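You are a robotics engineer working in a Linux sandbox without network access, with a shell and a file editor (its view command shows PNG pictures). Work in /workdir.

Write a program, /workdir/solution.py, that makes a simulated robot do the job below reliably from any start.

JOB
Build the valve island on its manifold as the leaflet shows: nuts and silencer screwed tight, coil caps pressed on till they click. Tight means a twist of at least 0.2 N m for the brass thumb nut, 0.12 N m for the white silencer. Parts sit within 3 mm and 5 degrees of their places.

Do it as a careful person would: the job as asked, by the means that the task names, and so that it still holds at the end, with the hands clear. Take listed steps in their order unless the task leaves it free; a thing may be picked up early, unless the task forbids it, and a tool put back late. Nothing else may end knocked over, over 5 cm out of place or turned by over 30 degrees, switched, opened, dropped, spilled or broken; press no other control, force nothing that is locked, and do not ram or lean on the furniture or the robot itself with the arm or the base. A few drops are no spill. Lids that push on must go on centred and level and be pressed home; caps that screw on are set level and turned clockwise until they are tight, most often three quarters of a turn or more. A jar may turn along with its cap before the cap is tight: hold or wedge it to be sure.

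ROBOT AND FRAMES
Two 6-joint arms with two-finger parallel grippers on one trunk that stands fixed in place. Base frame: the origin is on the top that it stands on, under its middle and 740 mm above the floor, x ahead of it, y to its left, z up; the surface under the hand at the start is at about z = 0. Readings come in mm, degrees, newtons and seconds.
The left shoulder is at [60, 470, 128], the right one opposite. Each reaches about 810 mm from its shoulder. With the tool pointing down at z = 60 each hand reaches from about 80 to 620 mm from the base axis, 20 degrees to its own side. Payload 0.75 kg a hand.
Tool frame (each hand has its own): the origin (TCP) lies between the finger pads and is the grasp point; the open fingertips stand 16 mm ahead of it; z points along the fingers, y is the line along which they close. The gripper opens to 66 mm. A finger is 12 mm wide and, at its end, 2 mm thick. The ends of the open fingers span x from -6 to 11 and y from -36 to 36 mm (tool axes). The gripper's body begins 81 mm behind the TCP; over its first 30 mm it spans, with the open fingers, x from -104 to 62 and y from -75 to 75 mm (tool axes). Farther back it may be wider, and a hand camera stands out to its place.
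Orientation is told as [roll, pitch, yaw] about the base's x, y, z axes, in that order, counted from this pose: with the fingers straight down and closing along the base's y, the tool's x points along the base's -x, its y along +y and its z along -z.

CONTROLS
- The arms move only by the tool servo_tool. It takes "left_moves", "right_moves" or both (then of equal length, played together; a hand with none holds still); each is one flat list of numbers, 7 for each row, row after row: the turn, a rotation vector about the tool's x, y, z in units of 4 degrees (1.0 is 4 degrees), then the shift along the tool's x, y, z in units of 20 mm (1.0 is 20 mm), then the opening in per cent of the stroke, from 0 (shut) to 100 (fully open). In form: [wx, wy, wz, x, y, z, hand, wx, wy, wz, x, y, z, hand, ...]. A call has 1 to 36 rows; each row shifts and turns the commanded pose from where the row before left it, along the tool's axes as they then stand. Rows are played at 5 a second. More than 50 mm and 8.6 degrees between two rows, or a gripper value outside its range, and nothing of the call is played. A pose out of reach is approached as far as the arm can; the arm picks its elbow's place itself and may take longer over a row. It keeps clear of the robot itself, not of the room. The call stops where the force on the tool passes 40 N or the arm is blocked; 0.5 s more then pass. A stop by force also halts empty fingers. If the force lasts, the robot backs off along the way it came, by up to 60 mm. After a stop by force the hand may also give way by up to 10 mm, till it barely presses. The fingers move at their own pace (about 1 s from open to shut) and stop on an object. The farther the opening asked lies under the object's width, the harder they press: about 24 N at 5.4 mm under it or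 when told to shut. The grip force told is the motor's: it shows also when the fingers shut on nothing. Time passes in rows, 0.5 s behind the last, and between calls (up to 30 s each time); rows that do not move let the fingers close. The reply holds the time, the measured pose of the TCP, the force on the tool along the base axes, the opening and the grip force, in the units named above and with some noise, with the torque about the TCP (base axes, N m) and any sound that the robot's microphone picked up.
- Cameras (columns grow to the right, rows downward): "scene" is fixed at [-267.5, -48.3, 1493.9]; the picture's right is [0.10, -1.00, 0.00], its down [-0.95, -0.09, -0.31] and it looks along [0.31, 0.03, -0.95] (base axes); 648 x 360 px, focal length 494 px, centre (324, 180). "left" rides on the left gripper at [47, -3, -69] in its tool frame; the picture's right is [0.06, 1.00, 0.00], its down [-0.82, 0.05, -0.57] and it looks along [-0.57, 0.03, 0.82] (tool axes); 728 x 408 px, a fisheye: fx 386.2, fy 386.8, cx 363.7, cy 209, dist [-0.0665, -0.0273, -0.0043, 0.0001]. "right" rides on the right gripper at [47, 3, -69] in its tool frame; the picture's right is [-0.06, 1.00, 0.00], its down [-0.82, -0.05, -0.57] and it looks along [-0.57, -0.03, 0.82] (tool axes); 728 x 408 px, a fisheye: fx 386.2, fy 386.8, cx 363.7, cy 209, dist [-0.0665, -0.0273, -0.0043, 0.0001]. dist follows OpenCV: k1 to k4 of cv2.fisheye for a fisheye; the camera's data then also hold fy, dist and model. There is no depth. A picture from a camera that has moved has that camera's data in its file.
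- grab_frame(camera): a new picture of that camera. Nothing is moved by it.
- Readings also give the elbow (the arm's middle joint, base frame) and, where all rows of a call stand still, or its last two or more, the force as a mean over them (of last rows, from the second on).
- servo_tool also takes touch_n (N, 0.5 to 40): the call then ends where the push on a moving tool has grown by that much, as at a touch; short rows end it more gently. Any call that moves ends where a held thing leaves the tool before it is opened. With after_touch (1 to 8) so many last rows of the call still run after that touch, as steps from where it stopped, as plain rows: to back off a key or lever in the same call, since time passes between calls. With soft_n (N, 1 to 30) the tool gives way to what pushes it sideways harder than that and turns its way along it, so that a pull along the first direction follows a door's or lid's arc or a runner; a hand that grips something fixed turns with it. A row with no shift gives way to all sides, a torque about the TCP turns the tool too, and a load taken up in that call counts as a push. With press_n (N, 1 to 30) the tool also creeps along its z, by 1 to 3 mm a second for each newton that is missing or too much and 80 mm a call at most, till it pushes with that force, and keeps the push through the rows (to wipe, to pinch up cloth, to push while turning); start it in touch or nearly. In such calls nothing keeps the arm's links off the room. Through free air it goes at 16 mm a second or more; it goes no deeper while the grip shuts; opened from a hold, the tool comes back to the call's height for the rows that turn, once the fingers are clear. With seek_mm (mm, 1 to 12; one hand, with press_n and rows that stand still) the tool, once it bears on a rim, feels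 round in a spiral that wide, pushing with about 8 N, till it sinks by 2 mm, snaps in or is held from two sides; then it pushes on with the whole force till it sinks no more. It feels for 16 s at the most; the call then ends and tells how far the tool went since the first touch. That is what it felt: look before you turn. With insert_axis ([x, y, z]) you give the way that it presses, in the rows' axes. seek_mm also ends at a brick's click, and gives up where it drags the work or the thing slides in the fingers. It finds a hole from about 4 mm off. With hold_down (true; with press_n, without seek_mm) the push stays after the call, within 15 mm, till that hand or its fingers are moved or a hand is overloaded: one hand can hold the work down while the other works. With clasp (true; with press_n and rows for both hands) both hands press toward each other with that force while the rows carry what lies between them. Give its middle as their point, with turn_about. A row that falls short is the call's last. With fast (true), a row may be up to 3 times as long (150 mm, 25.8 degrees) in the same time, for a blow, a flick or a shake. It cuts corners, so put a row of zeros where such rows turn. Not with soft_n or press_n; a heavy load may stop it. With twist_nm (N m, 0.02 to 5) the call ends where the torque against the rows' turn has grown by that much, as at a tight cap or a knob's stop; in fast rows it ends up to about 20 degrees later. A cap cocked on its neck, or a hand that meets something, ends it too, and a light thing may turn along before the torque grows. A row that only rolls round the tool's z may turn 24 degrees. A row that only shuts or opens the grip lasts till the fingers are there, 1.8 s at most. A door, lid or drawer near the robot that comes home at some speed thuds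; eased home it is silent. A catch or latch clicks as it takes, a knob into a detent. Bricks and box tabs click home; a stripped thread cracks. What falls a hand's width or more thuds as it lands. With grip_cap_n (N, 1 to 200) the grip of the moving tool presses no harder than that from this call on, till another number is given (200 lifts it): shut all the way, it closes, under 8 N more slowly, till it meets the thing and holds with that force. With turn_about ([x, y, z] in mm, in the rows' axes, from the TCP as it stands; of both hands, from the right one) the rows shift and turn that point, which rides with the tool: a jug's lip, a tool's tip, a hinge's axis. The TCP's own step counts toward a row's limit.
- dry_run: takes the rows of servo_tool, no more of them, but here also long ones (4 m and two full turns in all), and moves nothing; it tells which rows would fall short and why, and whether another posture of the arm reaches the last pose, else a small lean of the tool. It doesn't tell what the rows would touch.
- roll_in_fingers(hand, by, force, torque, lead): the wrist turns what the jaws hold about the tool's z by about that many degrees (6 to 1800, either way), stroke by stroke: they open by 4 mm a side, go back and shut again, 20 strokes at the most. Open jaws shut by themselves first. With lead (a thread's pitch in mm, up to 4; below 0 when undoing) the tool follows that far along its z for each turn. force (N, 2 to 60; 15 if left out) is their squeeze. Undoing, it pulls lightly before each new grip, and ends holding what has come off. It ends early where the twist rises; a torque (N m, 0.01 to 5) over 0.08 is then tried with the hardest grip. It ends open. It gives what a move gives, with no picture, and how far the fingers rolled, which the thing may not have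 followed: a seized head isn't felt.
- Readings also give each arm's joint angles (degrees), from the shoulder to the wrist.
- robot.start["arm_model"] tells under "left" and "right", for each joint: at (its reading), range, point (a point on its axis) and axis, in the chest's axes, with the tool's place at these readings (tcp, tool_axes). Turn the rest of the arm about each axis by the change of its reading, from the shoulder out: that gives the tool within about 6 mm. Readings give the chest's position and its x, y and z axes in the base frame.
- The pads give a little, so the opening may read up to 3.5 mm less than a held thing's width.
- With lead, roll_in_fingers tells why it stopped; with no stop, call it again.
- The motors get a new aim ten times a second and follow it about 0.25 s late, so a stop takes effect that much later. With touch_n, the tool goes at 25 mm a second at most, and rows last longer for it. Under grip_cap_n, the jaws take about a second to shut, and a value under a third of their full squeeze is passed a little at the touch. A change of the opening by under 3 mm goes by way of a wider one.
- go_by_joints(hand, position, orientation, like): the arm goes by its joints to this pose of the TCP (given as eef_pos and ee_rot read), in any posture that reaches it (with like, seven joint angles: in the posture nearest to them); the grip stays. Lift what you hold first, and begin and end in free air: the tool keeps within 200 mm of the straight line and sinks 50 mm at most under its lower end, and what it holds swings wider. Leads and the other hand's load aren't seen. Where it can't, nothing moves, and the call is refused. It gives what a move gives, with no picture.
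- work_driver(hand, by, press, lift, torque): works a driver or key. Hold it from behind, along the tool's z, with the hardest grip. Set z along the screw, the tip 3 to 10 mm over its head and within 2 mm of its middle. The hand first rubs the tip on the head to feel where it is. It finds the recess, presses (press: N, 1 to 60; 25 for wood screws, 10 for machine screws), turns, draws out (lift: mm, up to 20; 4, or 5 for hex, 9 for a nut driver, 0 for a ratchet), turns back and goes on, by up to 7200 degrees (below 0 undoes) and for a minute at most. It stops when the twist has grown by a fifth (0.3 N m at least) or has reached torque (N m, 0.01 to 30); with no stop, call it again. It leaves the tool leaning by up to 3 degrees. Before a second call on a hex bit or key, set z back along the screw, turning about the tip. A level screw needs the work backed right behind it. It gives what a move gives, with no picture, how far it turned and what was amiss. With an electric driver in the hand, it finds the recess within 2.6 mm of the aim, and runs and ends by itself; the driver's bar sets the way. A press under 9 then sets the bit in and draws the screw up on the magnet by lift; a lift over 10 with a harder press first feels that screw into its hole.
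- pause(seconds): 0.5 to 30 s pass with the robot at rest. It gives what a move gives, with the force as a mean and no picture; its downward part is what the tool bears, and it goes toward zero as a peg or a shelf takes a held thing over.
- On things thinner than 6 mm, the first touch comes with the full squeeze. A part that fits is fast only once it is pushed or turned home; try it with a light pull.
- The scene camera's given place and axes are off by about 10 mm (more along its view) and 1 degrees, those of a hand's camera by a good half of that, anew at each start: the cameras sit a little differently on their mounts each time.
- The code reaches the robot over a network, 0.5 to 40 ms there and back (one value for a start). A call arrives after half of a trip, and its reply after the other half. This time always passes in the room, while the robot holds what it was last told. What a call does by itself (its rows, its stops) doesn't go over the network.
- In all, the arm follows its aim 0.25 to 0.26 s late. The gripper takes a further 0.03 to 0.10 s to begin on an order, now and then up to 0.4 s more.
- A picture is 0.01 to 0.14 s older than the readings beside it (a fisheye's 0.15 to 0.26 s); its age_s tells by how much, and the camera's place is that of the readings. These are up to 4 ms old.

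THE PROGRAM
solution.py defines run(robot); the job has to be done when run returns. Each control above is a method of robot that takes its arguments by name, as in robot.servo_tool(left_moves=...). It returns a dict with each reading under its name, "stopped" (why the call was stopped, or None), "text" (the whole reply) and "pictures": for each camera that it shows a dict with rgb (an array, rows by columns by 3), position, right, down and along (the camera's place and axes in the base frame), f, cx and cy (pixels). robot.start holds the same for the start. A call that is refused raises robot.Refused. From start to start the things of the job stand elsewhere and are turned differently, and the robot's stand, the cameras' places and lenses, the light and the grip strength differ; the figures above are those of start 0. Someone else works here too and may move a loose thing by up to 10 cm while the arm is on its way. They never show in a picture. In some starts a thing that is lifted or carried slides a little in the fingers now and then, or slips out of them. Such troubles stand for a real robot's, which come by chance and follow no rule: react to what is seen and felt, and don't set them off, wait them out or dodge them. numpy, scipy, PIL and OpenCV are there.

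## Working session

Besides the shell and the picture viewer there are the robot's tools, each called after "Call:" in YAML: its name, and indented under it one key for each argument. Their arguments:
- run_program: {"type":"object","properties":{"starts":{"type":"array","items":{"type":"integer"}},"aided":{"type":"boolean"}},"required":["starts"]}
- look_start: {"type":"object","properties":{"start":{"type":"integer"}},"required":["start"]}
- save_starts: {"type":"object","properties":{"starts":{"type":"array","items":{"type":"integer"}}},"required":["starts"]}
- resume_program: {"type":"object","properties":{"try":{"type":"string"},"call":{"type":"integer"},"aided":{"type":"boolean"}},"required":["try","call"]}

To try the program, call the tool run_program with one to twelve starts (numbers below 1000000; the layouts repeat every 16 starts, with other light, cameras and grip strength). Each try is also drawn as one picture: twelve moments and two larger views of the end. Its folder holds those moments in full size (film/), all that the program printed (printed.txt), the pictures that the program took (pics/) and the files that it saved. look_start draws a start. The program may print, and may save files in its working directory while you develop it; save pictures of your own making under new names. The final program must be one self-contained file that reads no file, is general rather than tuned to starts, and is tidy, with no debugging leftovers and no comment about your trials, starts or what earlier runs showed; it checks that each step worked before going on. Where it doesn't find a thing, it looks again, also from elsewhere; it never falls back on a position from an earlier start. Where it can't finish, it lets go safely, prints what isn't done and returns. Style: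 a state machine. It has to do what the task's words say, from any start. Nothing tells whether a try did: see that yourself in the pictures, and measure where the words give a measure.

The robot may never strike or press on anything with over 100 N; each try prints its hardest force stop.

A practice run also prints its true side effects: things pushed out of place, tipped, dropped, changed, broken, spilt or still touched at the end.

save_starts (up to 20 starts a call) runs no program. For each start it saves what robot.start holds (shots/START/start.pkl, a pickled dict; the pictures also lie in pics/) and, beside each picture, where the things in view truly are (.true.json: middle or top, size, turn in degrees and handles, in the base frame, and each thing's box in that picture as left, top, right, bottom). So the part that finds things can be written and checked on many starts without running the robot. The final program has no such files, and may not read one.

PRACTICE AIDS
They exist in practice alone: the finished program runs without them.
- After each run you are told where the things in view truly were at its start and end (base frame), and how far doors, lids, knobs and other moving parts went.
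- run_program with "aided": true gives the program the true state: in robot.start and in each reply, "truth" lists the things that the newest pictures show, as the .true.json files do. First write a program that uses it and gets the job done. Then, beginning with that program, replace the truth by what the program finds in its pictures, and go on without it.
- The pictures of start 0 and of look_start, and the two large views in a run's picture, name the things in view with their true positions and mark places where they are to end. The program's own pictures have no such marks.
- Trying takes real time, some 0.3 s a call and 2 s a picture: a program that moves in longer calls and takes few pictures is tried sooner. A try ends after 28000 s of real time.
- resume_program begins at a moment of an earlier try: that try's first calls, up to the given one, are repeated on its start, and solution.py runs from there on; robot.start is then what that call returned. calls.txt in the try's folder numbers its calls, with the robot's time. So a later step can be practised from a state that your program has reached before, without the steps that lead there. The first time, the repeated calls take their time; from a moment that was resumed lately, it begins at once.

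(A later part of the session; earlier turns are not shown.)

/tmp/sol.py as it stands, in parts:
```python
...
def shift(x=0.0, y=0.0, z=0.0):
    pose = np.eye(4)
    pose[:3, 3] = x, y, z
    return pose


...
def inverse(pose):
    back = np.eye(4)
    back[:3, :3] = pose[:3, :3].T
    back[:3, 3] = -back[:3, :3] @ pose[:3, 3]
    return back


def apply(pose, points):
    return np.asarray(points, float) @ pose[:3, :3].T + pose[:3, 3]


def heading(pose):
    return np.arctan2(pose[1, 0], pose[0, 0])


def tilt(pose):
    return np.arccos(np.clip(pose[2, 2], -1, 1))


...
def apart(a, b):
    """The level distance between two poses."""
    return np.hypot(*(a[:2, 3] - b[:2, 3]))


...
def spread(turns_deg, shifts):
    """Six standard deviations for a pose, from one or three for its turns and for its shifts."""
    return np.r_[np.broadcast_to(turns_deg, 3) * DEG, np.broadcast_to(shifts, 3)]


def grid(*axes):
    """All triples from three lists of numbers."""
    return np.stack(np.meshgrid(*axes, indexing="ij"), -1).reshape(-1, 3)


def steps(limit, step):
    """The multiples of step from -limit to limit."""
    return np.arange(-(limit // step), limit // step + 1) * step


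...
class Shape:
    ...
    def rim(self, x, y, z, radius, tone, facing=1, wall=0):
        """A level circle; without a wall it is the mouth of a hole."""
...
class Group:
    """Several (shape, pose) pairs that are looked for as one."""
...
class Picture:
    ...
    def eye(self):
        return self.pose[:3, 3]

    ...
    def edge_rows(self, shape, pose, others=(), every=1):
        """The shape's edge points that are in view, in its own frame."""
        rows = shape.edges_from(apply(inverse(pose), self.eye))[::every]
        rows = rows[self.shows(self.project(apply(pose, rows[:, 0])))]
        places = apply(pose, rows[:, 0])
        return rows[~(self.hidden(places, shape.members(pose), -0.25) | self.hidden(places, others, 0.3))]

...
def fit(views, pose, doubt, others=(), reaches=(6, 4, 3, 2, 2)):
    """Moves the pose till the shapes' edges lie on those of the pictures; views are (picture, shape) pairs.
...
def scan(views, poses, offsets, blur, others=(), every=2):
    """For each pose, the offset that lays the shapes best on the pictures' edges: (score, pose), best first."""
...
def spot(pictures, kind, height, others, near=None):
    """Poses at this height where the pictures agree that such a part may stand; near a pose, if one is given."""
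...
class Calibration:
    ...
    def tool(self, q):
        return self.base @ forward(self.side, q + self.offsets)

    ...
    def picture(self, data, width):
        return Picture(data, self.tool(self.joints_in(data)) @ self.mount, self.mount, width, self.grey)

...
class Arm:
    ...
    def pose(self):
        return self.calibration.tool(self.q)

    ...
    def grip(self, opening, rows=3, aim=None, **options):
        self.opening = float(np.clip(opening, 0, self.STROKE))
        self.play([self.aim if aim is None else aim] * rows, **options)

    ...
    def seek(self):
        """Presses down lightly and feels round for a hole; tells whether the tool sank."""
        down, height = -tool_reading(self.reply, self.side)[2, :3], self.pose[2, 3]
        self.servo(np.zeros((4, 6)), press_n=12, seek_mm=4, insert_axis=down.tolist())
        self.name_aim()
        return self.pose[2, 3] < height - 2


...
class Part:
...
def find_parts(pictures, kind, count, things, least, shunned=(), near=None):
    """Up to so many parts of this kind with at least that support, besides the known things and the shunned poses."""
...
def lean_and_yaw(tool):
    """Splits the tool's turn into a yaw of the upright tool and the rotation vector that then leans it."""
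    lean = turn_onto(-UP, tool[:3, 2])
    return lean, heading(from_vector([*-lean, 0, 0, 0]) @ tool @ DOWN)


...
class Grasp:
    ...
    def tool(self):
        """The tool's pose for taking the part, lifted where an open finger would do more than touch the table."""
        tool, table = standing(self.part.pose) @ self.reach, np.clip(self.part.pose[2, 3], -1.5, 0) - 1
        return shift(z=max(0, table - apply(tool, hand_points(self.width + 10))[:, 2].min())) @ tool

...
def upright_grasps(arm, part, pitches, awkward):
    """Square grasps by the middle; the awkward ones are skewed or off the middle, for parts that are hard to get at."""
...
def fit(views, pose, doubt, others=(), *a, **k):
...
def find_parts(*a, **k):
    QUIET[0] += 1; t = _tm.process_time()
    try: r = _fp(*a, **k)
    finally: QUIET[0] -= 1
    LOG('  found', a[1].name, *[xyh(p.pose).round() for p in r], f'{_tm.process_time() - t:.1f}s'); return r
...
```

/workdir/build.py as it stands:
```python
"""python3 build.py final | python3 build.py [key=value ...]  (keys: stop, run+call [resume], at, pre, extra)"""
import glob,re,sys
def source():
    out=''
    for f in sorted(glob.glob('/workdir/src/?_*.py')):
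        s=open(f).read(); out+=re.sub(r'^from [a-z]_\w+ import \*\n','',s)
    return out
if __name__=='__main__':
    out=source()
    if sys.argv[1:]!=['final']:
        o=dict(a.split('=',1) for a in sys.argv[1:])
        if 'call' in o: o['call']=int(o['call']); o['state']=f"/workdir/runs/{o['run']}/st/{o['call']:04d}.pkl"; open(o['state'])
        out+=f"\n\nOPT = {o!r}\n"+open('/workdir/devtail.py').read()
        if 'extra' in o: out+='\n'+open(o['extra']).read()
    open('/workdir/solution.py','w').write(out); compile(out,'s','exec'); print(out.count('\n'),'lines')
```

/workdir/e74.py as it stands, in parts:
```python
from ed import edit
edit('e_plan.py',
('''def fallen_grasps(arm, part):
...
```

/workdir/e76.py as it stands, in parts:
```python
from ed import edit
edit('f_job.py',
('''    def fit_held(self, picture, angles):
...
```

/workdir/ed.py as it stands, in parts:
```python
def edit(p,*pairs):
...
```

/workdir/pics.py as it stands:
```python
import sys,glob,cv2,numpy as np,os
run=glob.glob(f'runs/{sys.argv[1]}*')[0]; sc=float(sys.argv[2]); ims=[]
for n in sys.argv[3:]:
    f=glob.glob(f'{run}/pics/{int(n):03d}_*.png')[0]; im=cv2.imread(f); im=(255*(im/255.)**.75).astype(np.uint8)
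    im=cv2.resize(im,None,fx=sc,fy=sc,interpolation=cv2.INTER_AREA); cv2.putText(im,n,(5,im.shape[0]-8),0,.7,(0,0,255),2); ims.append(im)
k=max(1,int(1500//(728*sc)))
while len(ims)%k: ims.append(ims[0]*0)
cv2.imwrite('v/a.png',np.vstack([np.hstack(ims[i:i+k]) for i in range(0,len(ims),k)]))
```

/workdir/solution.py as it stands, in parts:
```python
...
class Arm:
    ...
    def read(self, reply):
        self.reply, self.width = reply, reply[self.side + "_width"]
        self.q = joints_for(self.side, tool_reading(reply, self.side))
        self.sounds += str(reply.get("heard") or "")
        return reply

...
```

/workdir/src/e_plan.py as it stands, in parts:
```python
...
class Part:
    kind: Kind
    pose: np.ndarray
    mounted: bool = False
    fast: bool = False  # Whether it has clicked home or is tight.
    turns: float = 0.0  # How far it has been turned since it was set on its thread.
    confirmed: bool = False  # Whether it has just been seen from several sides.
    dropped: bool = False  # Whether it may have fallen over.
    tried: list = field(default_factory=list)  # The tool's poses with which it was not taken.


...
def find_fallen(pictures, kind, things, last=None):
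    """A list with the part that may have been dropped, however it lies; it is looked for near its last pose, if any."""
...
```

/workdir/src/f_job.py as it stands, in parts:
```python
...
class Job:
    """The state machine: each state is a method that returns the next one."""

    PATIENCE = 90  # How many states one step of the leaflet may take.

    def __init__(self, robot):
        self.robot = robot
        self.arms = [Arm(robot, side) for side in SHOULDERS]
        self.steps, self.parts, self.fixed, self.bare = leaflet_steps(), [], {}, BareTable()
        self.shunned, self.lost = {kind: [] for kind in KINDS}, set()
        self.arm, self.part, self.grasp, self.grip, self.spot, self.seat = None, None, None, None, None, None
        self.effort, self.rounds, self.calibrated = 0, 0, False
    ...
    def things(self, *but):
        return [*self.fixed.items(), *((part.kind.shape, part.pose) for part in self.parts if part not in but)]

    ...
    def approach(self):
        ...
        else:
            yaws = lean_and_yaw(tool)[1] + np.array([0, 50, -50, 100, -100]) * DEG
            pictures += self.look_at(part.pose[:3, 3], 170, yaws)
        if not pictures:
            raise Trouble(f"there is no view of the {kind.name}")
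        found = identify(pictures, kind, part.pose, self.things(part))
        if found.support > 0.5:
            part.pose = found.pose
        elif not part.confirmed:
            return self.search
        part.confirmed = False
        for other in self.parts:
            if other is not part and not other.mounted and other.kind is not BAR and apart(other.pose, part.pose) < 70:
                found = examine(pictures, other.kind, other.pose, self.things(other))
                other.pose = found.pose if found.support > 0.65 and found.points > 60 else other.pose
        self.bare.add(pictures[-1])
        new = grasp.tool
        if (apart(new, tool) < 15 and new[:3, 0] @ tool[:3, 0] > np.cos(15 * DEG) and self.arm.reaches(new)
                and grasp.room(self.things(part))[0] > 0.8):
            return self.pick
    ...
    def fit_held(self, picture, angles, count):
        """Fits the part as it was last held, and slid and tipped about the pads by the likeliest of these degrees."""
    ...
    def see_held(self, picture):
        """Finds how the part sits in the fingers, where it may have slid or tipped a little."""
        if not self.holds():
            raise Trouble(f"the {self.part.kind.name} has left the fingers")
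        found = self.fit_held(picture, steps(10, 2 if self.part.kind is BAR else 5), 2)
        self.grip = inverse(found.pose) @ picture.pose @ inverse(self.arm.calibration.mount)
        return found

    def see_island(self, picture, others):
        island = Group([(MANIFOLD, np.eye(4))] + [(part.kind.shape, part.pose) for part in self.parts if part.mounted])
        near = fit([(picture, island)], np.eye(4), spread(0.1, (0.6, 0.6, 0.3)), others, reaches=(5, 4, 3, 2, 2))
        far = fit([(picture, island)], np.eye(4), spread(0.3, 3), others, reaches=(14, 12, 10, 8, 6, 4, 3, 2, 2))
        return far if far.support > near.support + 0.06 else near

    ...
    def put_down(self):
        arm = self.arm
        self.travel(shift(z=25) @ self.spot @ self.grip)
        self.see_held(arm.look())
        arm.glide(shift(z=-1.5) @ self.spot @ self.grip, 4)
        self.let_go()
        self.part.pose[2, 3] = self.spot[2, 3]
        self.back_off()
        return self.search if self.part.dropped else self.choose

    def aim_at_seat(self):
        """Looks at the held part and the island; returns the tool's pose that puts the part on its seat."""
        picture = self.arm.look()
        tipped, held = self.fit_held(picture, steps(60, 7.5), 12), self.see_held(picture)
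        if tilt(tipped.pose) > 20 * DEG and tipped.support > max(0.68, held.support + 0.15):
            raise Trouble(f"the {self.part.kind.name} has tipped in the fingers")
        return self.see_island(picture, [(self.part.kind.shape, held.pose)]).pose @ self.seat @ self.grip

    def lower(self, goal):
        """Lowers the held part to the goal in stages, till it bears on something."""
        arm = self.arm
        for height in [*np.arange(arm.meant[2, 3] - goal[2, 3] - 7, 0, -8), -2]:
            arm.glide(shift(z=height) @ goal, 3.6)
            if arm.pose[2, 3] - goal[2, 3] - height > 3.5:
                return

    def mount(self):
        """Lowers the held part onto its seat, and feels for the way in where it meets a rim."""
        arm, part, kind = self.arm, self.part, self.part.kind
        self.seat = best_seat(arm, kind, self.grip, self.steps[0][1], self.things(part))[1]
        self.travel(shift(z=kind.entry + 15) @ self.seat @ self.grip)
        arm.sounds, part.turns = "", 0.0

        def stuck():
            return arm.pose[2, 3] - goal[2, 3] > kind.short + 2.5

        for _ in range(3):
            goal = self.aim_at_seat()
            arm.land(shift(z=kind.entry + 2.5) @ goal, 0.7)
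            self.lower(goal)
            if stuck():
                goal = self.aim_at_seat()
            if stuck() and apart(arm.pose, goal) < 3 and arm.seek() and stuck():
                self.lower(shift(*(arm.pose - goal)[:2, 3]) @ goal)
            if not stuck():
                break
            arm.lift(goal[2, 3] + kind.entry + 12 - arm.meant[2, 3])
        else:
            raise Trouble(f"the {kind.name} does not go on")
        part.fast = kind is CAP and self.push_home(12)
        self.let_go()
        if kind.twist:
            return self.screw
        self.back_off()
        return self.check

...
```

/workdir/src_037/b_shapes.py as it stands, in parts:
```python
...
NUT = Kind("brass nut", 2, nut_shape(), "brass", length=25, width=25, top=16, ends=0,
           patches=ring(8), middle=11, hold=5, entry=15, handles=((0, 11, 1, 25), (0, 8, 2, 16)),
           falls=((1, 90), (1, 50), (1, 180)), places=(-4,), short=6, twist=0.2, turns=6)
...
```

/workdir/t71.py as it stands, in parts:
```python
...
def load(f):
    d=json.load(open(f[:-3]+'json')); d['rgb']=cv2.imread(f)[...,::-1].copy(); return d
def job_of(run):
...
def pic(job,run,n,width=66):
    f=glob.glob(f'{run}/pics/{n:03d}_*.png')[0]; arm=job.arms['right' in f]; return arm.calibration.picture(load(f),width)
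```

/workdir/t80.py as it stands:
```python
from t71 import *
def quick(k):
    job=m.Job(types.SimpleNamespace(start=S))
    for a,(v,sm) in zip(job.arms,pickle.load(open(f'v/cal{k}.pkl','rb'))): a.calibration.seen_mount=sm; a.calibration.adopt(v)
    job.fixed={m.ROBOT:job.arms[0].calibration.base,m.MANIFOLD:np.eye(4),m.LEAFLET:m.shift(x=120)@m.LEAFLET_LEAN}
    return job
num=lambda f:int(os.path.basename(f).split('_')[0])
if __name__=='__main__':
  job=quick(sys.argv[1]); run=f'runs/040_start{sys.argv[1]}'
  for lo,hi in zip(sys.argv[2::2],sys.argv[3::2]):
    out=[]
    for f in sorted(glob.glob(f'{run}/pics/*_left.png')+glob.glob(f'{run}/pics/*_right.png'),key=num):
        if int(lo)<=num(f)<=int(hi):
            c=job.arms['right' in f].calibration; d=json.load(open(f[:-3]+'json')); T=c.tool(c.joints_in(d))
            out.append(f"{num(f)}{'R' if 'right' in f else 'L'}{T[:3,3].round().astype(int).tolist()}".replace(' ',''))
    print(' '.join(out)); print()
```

View /workdir/v/a.png

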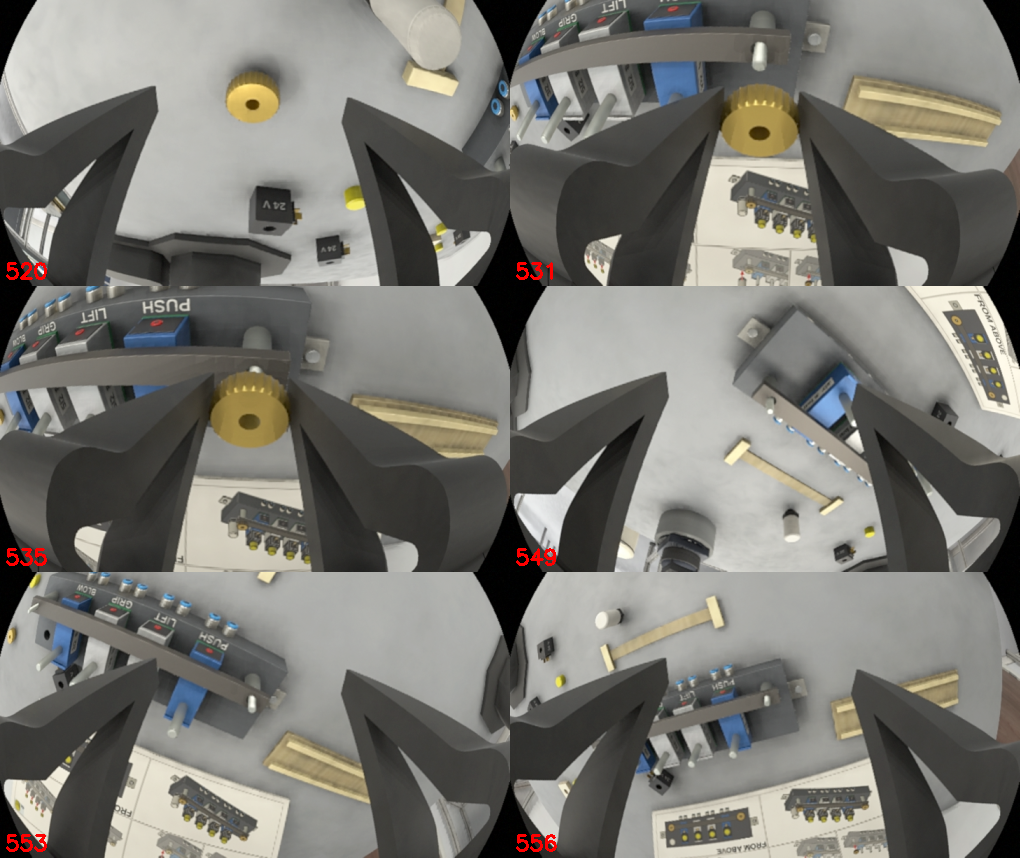

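```bash
cd /workdir; export OMP_NUM_THREADS=1 OPENBLAS_NUM_THREADS=1; cat > t81.py <<'E'
from t80 import *
job=quick('205'); run='runs/040_start205'; arm=job.arm=job.arms[0]
p=pic(job,run,520); tool=p.pose@m.inverse(arm.calibration.mount); print('approach lean',m.lean_and_yaw(tool)[0]/m.DEG,tool[:3,2],tool[:3,0])
f=m.find_parts([p],m.NUT,1,job.things(),.4,near=m.shift(-225,-83,0)); print(f and f[0].pose[:3,3], 'mast',arm.calibration.base[:3,3])
for n in (531,535):
    p=pic(job,run,n,25); tool=p.pose@m.inverse(arm.calibration.mount); print(n,'lean',m.lean_and_yaw(tool)[0]/m.DEG,tool[:3,3]); job.part=m.Part(m.NUT,np.eye(4))
    for g in m.upright_grasps(arm,job.part,(0,),False):
        if abs(m.heading(g.grip@m.DOWN))<.01:
            job.grip=g.grip; a=job.fit_held(p,m.steps(10,5),2); b=job.fit_held(p,m.steps(60,7.5),12)
            print('  nominal tilt %.0f: %.2f %d tilt %.0f | %.2f %d tilt %.0f'%(m.tilt(tool@m.inverse(g.grip))/m.DEG,a.support,a.points,m.tilt(a.pose)/m.DEG,b.support,b.points,m.tilt(b.pose)/m.DEG),m.apply(m.inverse(tool),m.apply(b.pose,(0,0,11))),(m.inverse(tool)@b.pose)[:3,2])
E
python3 t81.py; python3 pics.py 040_start214 0.7 749 758 767 770 774 777 >/dev/null
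```

```text
approach lean [-14.24  -0.04   0.  ] [ 0.   -0.25 -0.97] [ 0.    0.97 -0.25]
[-224.   -108.03   -1.77] mast [-327.97   55.12   -0.01]
531 lean [ -0.2  -14.66   0.  ] [-24.93 121.27 124.58]
  nominal tilt 0: 0.94 113 tilt 1 | 0.94 113 tilt 1 [-2.38  0.03 11.44] [-0.26  0.   -0.97]
  nominal tilt 15: 0.60 113 tilt 5 | 0.93 113 tilt 1 [-2.38  0.03 11.44] [-0.26  0.   -0.97]
  nominal tilt 30: 0.38 116 tilt 30 | 0.95 113 tilt 1 [-2.43  0.03 11.51] [-0.26  0.   -0.97]
535 lean [ -0.65 -10.21   0.  ] [-27.64 118.24 101.6 ]
  nominal tilt 5: 0.87 110 tilt 1 | 0.81 110 tilt 2 [-2.55  0.03  9.7 ] [-0.14 -0.   -0.99]
  nominal tilt 10: 0.55 111 tilt 5 | 0.80 110 tilt 3 [-2.75  0.03 10.02] [-0.14 -0.   -0.99]
  nominal tilt 25: 0.36 116 tilt 25 | 0.78 110 tilt 2 [-2.58  0.04  9.83] [-0.14 -0.   -0.99]
```

View /workdir/v/a.png

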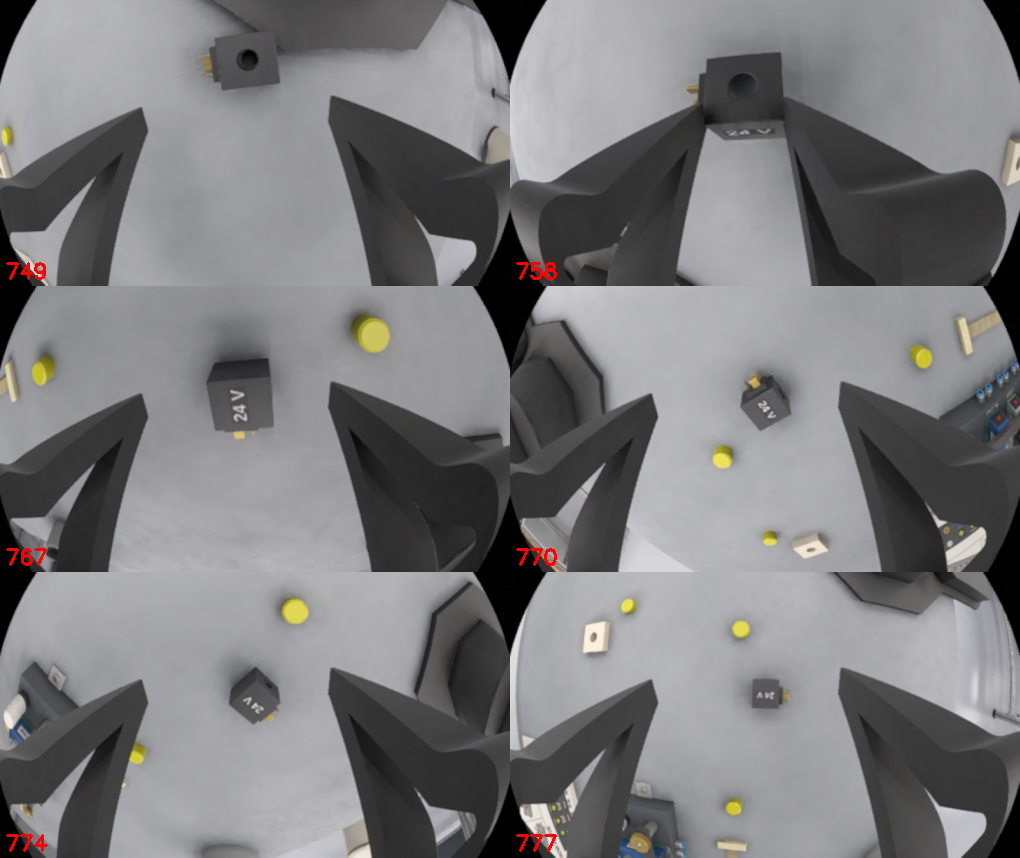

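```bash
cd /workdir; export OMP_NUM_THREADS=1 OPENBLAS_NUM_THREADS=1; grep -n grab_frame runs/040_start205/calls.txt | awk -F: '{print $1}' | tr '\n' ' ' | cut -c1-700; echo; ls runs/040_start205/pics/*.png | sed 's/.*\///; s/_.*//' | sort -n | uniq | tr '\n' ' ' | cut -c1-700; echo; cat > t82.py <<'E'
from t80 import *
job=quick('205'); run='runs/040_start205'; arm=job.arm=job.arms[0]; job.parts=[m.Part(k,s,mounted=True) for k,s in job.steps[:9]]; job.seat=job.steps[9][1]; job.part=m.Part(m.NUT,np.eye(4)); job.holds=lambda:True
job.grip=next(g.grip for g in m.upright_grasps(arm,job.part,(0,),False) if abs(m.heading(g.grip@m.DOWN))<.01 and g.grip[0,2]>.2)
for n in (531,535):
    p=pic(job,run,n,25); h=job.see_held(p); i=job.see_island(p,[(m.NUT.shape,h.pose)]); print(n,h.support,i.support,i.pose[:3,3],'nut to seat',(m.inverse(i.pose@job.seat)@h.pose)[:3,3],m.tilt(h.pose)/m.DEG, 'tool',(p.pose@m.inverse(arm.calibration.mount))[:3,3],'goal',(i.pose@job.seat@job.grip)[:3,3])
E
python3 t82.py; grep -n "def nut_shape" -A10 src/b_shapes.py; grep -n "STUD_TOP" src/b_shapes.py | head -3; cat v/m040.txt
```

```text
14 16 19 22 25 28 31 34 40 42 45 48 51 54 57 60 65 68 71 74 77 80 85 88 91 94 97 100 106 116 123 127 137 144 148 158 168 178 186 192 201 211 220 227 233 242 250 254 263 270 274 283 293 303 306 312 318 328 338 347 357 363 366 369 374 377 380 383 386 389 396 399 402 405 408 411 418 421 425 428 431 434 438 441 444 455 465 471 481 485 499 502 505 508 511 514 517 520 523 526 529 532 535 538 543 546 549 552 555 558 564 567 570 573 576 579 582 585 588 591 594 597 600 603 606 609 612 617 620 623 626 629 635 638 641 644 647 651 661 664 667 670 674 678 681 684 687 690 693 696 699 702 705 708 713 716 719 722 725 728 734 745 748 751 754 757 760 763 766 769 772 775 778 781 784 787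 790 793 796 799 802 805

000 017 019 023 026 030 034 037 041 048 051 054 058 061 065 069 072 079 083 086 090 093 097 103 106 110 113 117 120 127 139 147 151 163 170 175 186 197 208 217 223 233 244 254 262 268 278 286 291 300 308 312 322 333 343 346 353 359 370 380 390 400 407 410 413 418 422 425 428 431 434 442 445 448 451 454 457 465 468 472 475 479 482 486 489 492 504 514 520 531 535 549 553 556 559 562 565 568 571 575 578 581 584 587 590 595 598 601 604 608 611 617 620 623 627 630 633 636 639 642 646 649 652 655 658 661 664 667 673 676 679 682 685 691 694 698 701 704 708 718 721 724 727 732 736 739 742 745 748 751 754 757 760 764 767 772 775 778 781 784 787 794 805 808 811 814 817 820 823 826 830 833 836 839 842 

531 0.9363209933649577 0.7250501426082516 [ 1.42 -0.08 -0.21] nut to seat [ 1.13  1.42 36.25] 0.6204229842398482 tool [-24.93 121.27 124.58] goal [-26.26 119.72  88.29]
535 0.9070265031805098 0.6786646189947669 [ 1.1   0.05 -0.4 ] nut to seat [-2.47 -1.92 14.98] 0.7774253922925135 tool [-27.64 118.24 101.6 ] goal [-25.17 119.88  86.63]
189:def nut_shape():
190-    shape = Shape().post(0, 0, (0, 6.5), 7, "any", rims=(True, False)).rim(0, 0, 0, 3.35, "any", facing=-1)
191-    shape.post(0, 0, (6.5, 15), 12.55, "brass", rims=(True, False))
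192-    return shape.post(0, 0, (15, 15.8), 11.8).rim(0, 0, 15.8, 12.1, "any").rim(0, 0, 15.8, 3.35, "any")
193-
194-
195-def silencer_shape():
196-    shape = Shape().post(0, 0, (0, 10), 6, "dark", rims=(True, False)).post(0, 0, (10, 17), 11.4)
197-    return shape.post(0, 0, (17, 49.6), 11.47, "any").rim(0, 0, 51.1, 9.9, "any")
198-
199-
134:STUD_X, STUD_Y, STUD_SHOULDER, STUD_TOP = -22.0, 120.0, DECK + 26.3, DECK + 50.0
152:        shape.post(STUD_X, y, (STUD_SHOULDER, STUD_TOP), 2.9, "any", rims=(False, False))
355:           entry=STUD_TOP - DECK - PLATE_HEIGHT - VALVE_HEIGHT, handles=((0, 4, 1, 16),), leans=(-10,), raised=4)
start204 nutL [-0.1  0.1 -0.3] tilt 1.7 s0.55 v6 | nutR [ 0.5  0.  -0.8] tilt 1.3 s0.56 v6 | sil [-0.1  0.8  2.2] tilt 0.3 s0.71 v6
start206 nutL [ 0.1  0.3 -0.6] tilt 1.5 s0.75 v6 | nutR [ 1.   0.2 -0.5] tilt 0.2 s0.58 v6 | sil [0.5 0.4 1.7] tilt 0.5 s0.37 v6
start207 nutL [ 0.1  0.  -1.1] tilt 0.8 s0.68 v6 | nutR [ 0.   0.3 -0.6] tilt 0.2 s0.75 v6 | sil [ 0.4 -0.4  0.5] tilt 0.2 s0.58 v6
start208 nutL [-0.  -1.3 -0.8] tilt 1.2 s0.56 v6 | nutR [ 0.6  0.6 -0.3] tilt 0.6 s0.55 v6 | sil [0.7 0.8 1.1] tilt 0.3 s0.40 v6
start209 nutL [ 1.1  1.7 -3.1] tilt 1.1 s0.44 v6 | nutR [ 0.9  0.1 -0.6] tilt 0.4 s0.66 v6 | sil [ 1.4 -0.7 -1.9] tilt 0.9 s0.32 v6
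start210 nutL [-0.4  0.1 -0.7] tilt 1.4 s0.84 v6 | nutR [ 0.3 -0.  -0.4] tilt 0.4 s0.79 v6 | sil [0.2 0.  1.5] tilt 0.3 s0.57 v6
start211 nutL [-0.8 -0.2 -0.3] tilt 1.3 s0.86 v6 | nutR [-0.2  0.2 -0.5] tilt 2.2 s0.35 v6 | sil [ 0.3 -0.   1.1] tilt 0.5 s0.63 v6
start212 nutL [ 0.3  0.1 -0.5] tilt 2.1 s0.68 v6 | nutR [ 0.4  0.3 -0.2] tilt 1.2 s0.71 v6 | sil [-0.4  0.2  1.5] tilt 0.9 s0.58 v6
start213 nutL [-0.7 -0.8  0.3] tilt 1.6 s0.83 v6 | nutR [-0.7 -0.7 -0.6] tilt 1.0 s0.65 v6 | sil [-0.5 -1.5  1. ] tilt 1.1 s0.59 v6
start215 nutL [ 0.1  0.1 -0.6] tilt 1.3 s0.74 v6 | nutR [-0.1  0.5 -0.3] tilt 1.2 s0.82 v6 | sil [0.  0.  0.7] tilt 0.4 s0.74 v6
```

```bash
cd /workdir; export OMP_NUM_THREADS=1 OPENBLAS_NUM_THREADS=1; sed -n 478,500p runs/040_start205/calls.txt | tr '\n' ';'; echo; cat > t83.py <<'E'
from t71 import *
"""closer measure of nuts and silencer: single pictures, each fitted against the island"""
for key in sys.argv[1:]:
  run=f'runs/{key.split(":")[0]}'; job=job_of(run); st=job.steps; num=lambda f:int(os.path.basename(f).split('_')[0])
  for i in map(int,key.split(':')[1].split(',')):
    base=[(m.MANIFOLD,np.eye(4))]+[(k.shape,T) for k,T in st[:9]]; k,T=st[i]; res=[]
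    fs=sorted(glob.glob(f'{run}/pics/*_right.png')+glob.glob(f'{run}/pics/*_left.png'),key=num)[-62:]
    for f in fs:
        p=job.arms['right' in f].calibration.picture(load(f),35)
        if np.linalg.norm(p.eye-T[:3,3])>170 or len(p.edge_rows(k.shape,T,base))<40: continue
        r=m.fit([(p,m.Group(base))],np.eye(4),m.spread(.3,2),[(k.shape,T)],reaches=(6,5,4,3,2,2))
        if r.support<.5: continue
        p.pose=m.inverse(r.pose)@p.pose; v=[(p,k.shape)]
        s=m.scan(v,[T],m.grid([0],[0],m.steps(8,.5)),1.5,base)[0][1]; g=m.fit(v,s,m.spread(1,.7),base)
        if g.support>.6: res.append(f"{num(f)}:{(g.pose-T)[:3,3].round(1).tolist()} s{g.support:.2f}")
    print(run[-8:],i,' '.join(res[-6:]),flush=True)
E
python3 t83.py 040_start209:9,11 040_start211:10 & python3 t83.py 040_start206:11 040_start208:11; wait
```

```text
478 780.9 s servo_tool;479 782.6 s servo_tool;480 787.2 s servo_tool;481 787.2 s grab_frame;482 789.5 s servo_tool;483 790.6 s servo_tool;484 792.0 s servo_tool;485 792.0 s grab_frame;486 802.9 s servo_tool;487 803.6 s go_by_joints;488 804.3 s servo_tool;489 805.6 s servo_tool;490 806.9 s servo_tool;491 809.4 s servo_tool;492 811.2 s servo_tool;493 813.3 s servo_tool;494 815.0 s servo_tool;495 816.7 s servo_tool;496 818.8 s servo_tool;497 819.8 s servo_tool;498 827.5 s servo_tool;499 827.5 s grab_frame;500 828.4 s servo_tool;
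start209 9 583:[-0.2, -0.1, -1.6] s0.72
start206 11 716:[-0.3, 0.1, -1.3] s0.78
start209 11 719:[0.1, -0.1, 0.4] s0.80
start208 11 699:[0.7, 0.2, -0.3] s0.83 703:[-0.0, 0.1, 0.8] s0.64
start211 10 515:[-0.2, -0.6, 0.6] s0.84 568:[0.5, -0.3, -1.1] s0.86 573:[0.2, -0.2, -0.1] s0.82
```

```bash
cd /workdir; export OMP_NUM_THREADS=1 OPENBLAS_NUM_THREADS=1; cat > e77.py <<'E'
from ed import edit
edit('e_plan.py',
('''    dropped: bool = False  # Whether it may have fallen over.
''','''    laid: bool = False  # Whether a hand has laid it down.
    dropped: bool = False  # Whether it may have fallen over.
'''))
edit('f_job.py',
('PATIENCE = 90','PATIENCE = 120'),
('''        elif not part.confirmed:
            return self.search
''','''        elif not part.confirmed:
            part.dropped |= part.laid
            return self.search
'''),
('''        self.part.pose[2, 3] = self.spot[2, 3]
''','''        self.part.pose[2, 3], self.part.laid = self.spot[2, 3], True
'''),
('''        """Lowers the held part onto its seat, and feels for the way in where it meets a rim."""''',
 '''        """Lowers the held part onto its seat; where it meets a rim, feels for the way in and looks if it found it."""'''),
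('''            if stuck():
                goal = self.aim_at_seat()
            if stuck() and apart(arm.pose, goal) < 3 and arm.seek() and stuck():
                self.lower(shift(*(arm.pose - goal)[:2, 3]) @ goal)
            if not stuck():
                break
''','''            if not stuck():
                break
            goal = self.aim_at_seat()
            if stuck() and apart(arm.pose, goal) < 3 and arm.seek():
                if stuck():
                    self.lower(shift(*(arm.pose - goal)[:2, 3]) @ goal)
                goal = self.aim_at_seat()
            if not stuck() and apart(arm.pose @ inverse(self.grip), goal @ inverse(self.grip)) < 4.5:
                break
'''))
E
python3 e77.py; cat > t84.py <<'E'
from t80 import *
job=quick('214'); run='runs/040_start214'; job.parts=[m.Part(k,s,mounted=True) for k,s in job.steps[:15]]
ps=[pic(job,run,n) for n in (770,774,777,780)]; t=time.time()
r=m.find_fallen(ps,m.COIL,job.things(),m.shift(-160,-305,0)); print(r and r[0].pose,time.time()-t)
E
python3 t84.py; for k in 204 206 207 208 209 210 211 212 213 215; do awk '{n[NR]=$4; t[NR]=$2} END{c=0; for(i=3;i<NR;i++) if(n[i-1]=="grab_frame"&&n[i]=="servo_tool"&&n[i+1]=="go_by_joints"&&t[i]-t[i-1]>2.5) c++; printf "%d ", c}' runs/040_start$k/calls.txt; done; echo; grep -l "seek_mm" runs/*/trace.txt | wc -l; grep -h -B14 "seek_mm" runs/02[5-9]*/trace.txt runs/032*/trace.txt | grep "== mount" | awk '{print $8,$9}' | cut -d[ -f1 | sort | uniq -c;  grep -h "seek_mm" runs/02[5-9]*/trace.txt runs/032*/trace.txt | wc -l
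```

```text
[[   1.      0.02   -0.02 -160.76]
 [   0.02    0.      1.   -309.75]
 [   0.02   -1.      0.     13.46]
 [   0.      0.      0.      1.  ]] 2.2178125381469727
2 1 1 1 1 2 4 3 2 0 
45
70
```

```bash
cd /workdir; export OMP_NUM_THREADS=1 OPENBLAS_NUM_THREADS=1; python3 build.py final; cp solution.py old/final_041.py; rm -rf old/src_041; cp -r src old/src_041; awk 'length>120' solution.py | wc -l; python3 -c "import ast;ast.parse(open('solution.py').read())"; diff old/final_040.py solution.py; grep -n "open(\|pickle\|truth" solution.py
```

```text
2132 lines
0
1184a1185
>     laid: bool = False  # Whether a hand has laid it down.
1529c1530
<     PATIENCE = 90  # How many states one step of the leaflet may take.
---
>     PATIENCE = 120  # How many states one step of the leaflet may take.
1781a1783
>             part.dropped |= part.laid
1866c1868
<         self.part.pose[2, 3] = self.spot[2, 3]
---
>         self.part.pose[2, 3], self.part.laid = self.spot[2, 3], True
1887c1889
<         """Lowers the held part onto its seat, and feels for the way in where it meets a rim."""
---
>         """Lowers the held part onto its seat; where it meets a rim, feels for the way in and looks if it found it."""
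1900,1903d1901
<             if stuck():
<                 goal = self.aim_at_seat()
<             if stuck() and apart(arm.pose, goal) < 3 and arm.seek() and stuck():
<                 self.lower(shift(*(arm.pose - goal)[:2, 3]) @ goal)
1904a1903,1909
>                 break
>             goal = self.aim_at_seat()
>             if stuck() and apart(arm.pose, goal) < 3 and arm.seek():
>                 if stuck():
>                     self.lower(shift(*(arm.pose - goal)[:2, 3]) @ goal)
>                 goal = self.aim_at_seat()
>             if not stuck() and apart(arm.pose @ inverse(self.grip), goal @ inverse(self.grip)) < 4.5:
```

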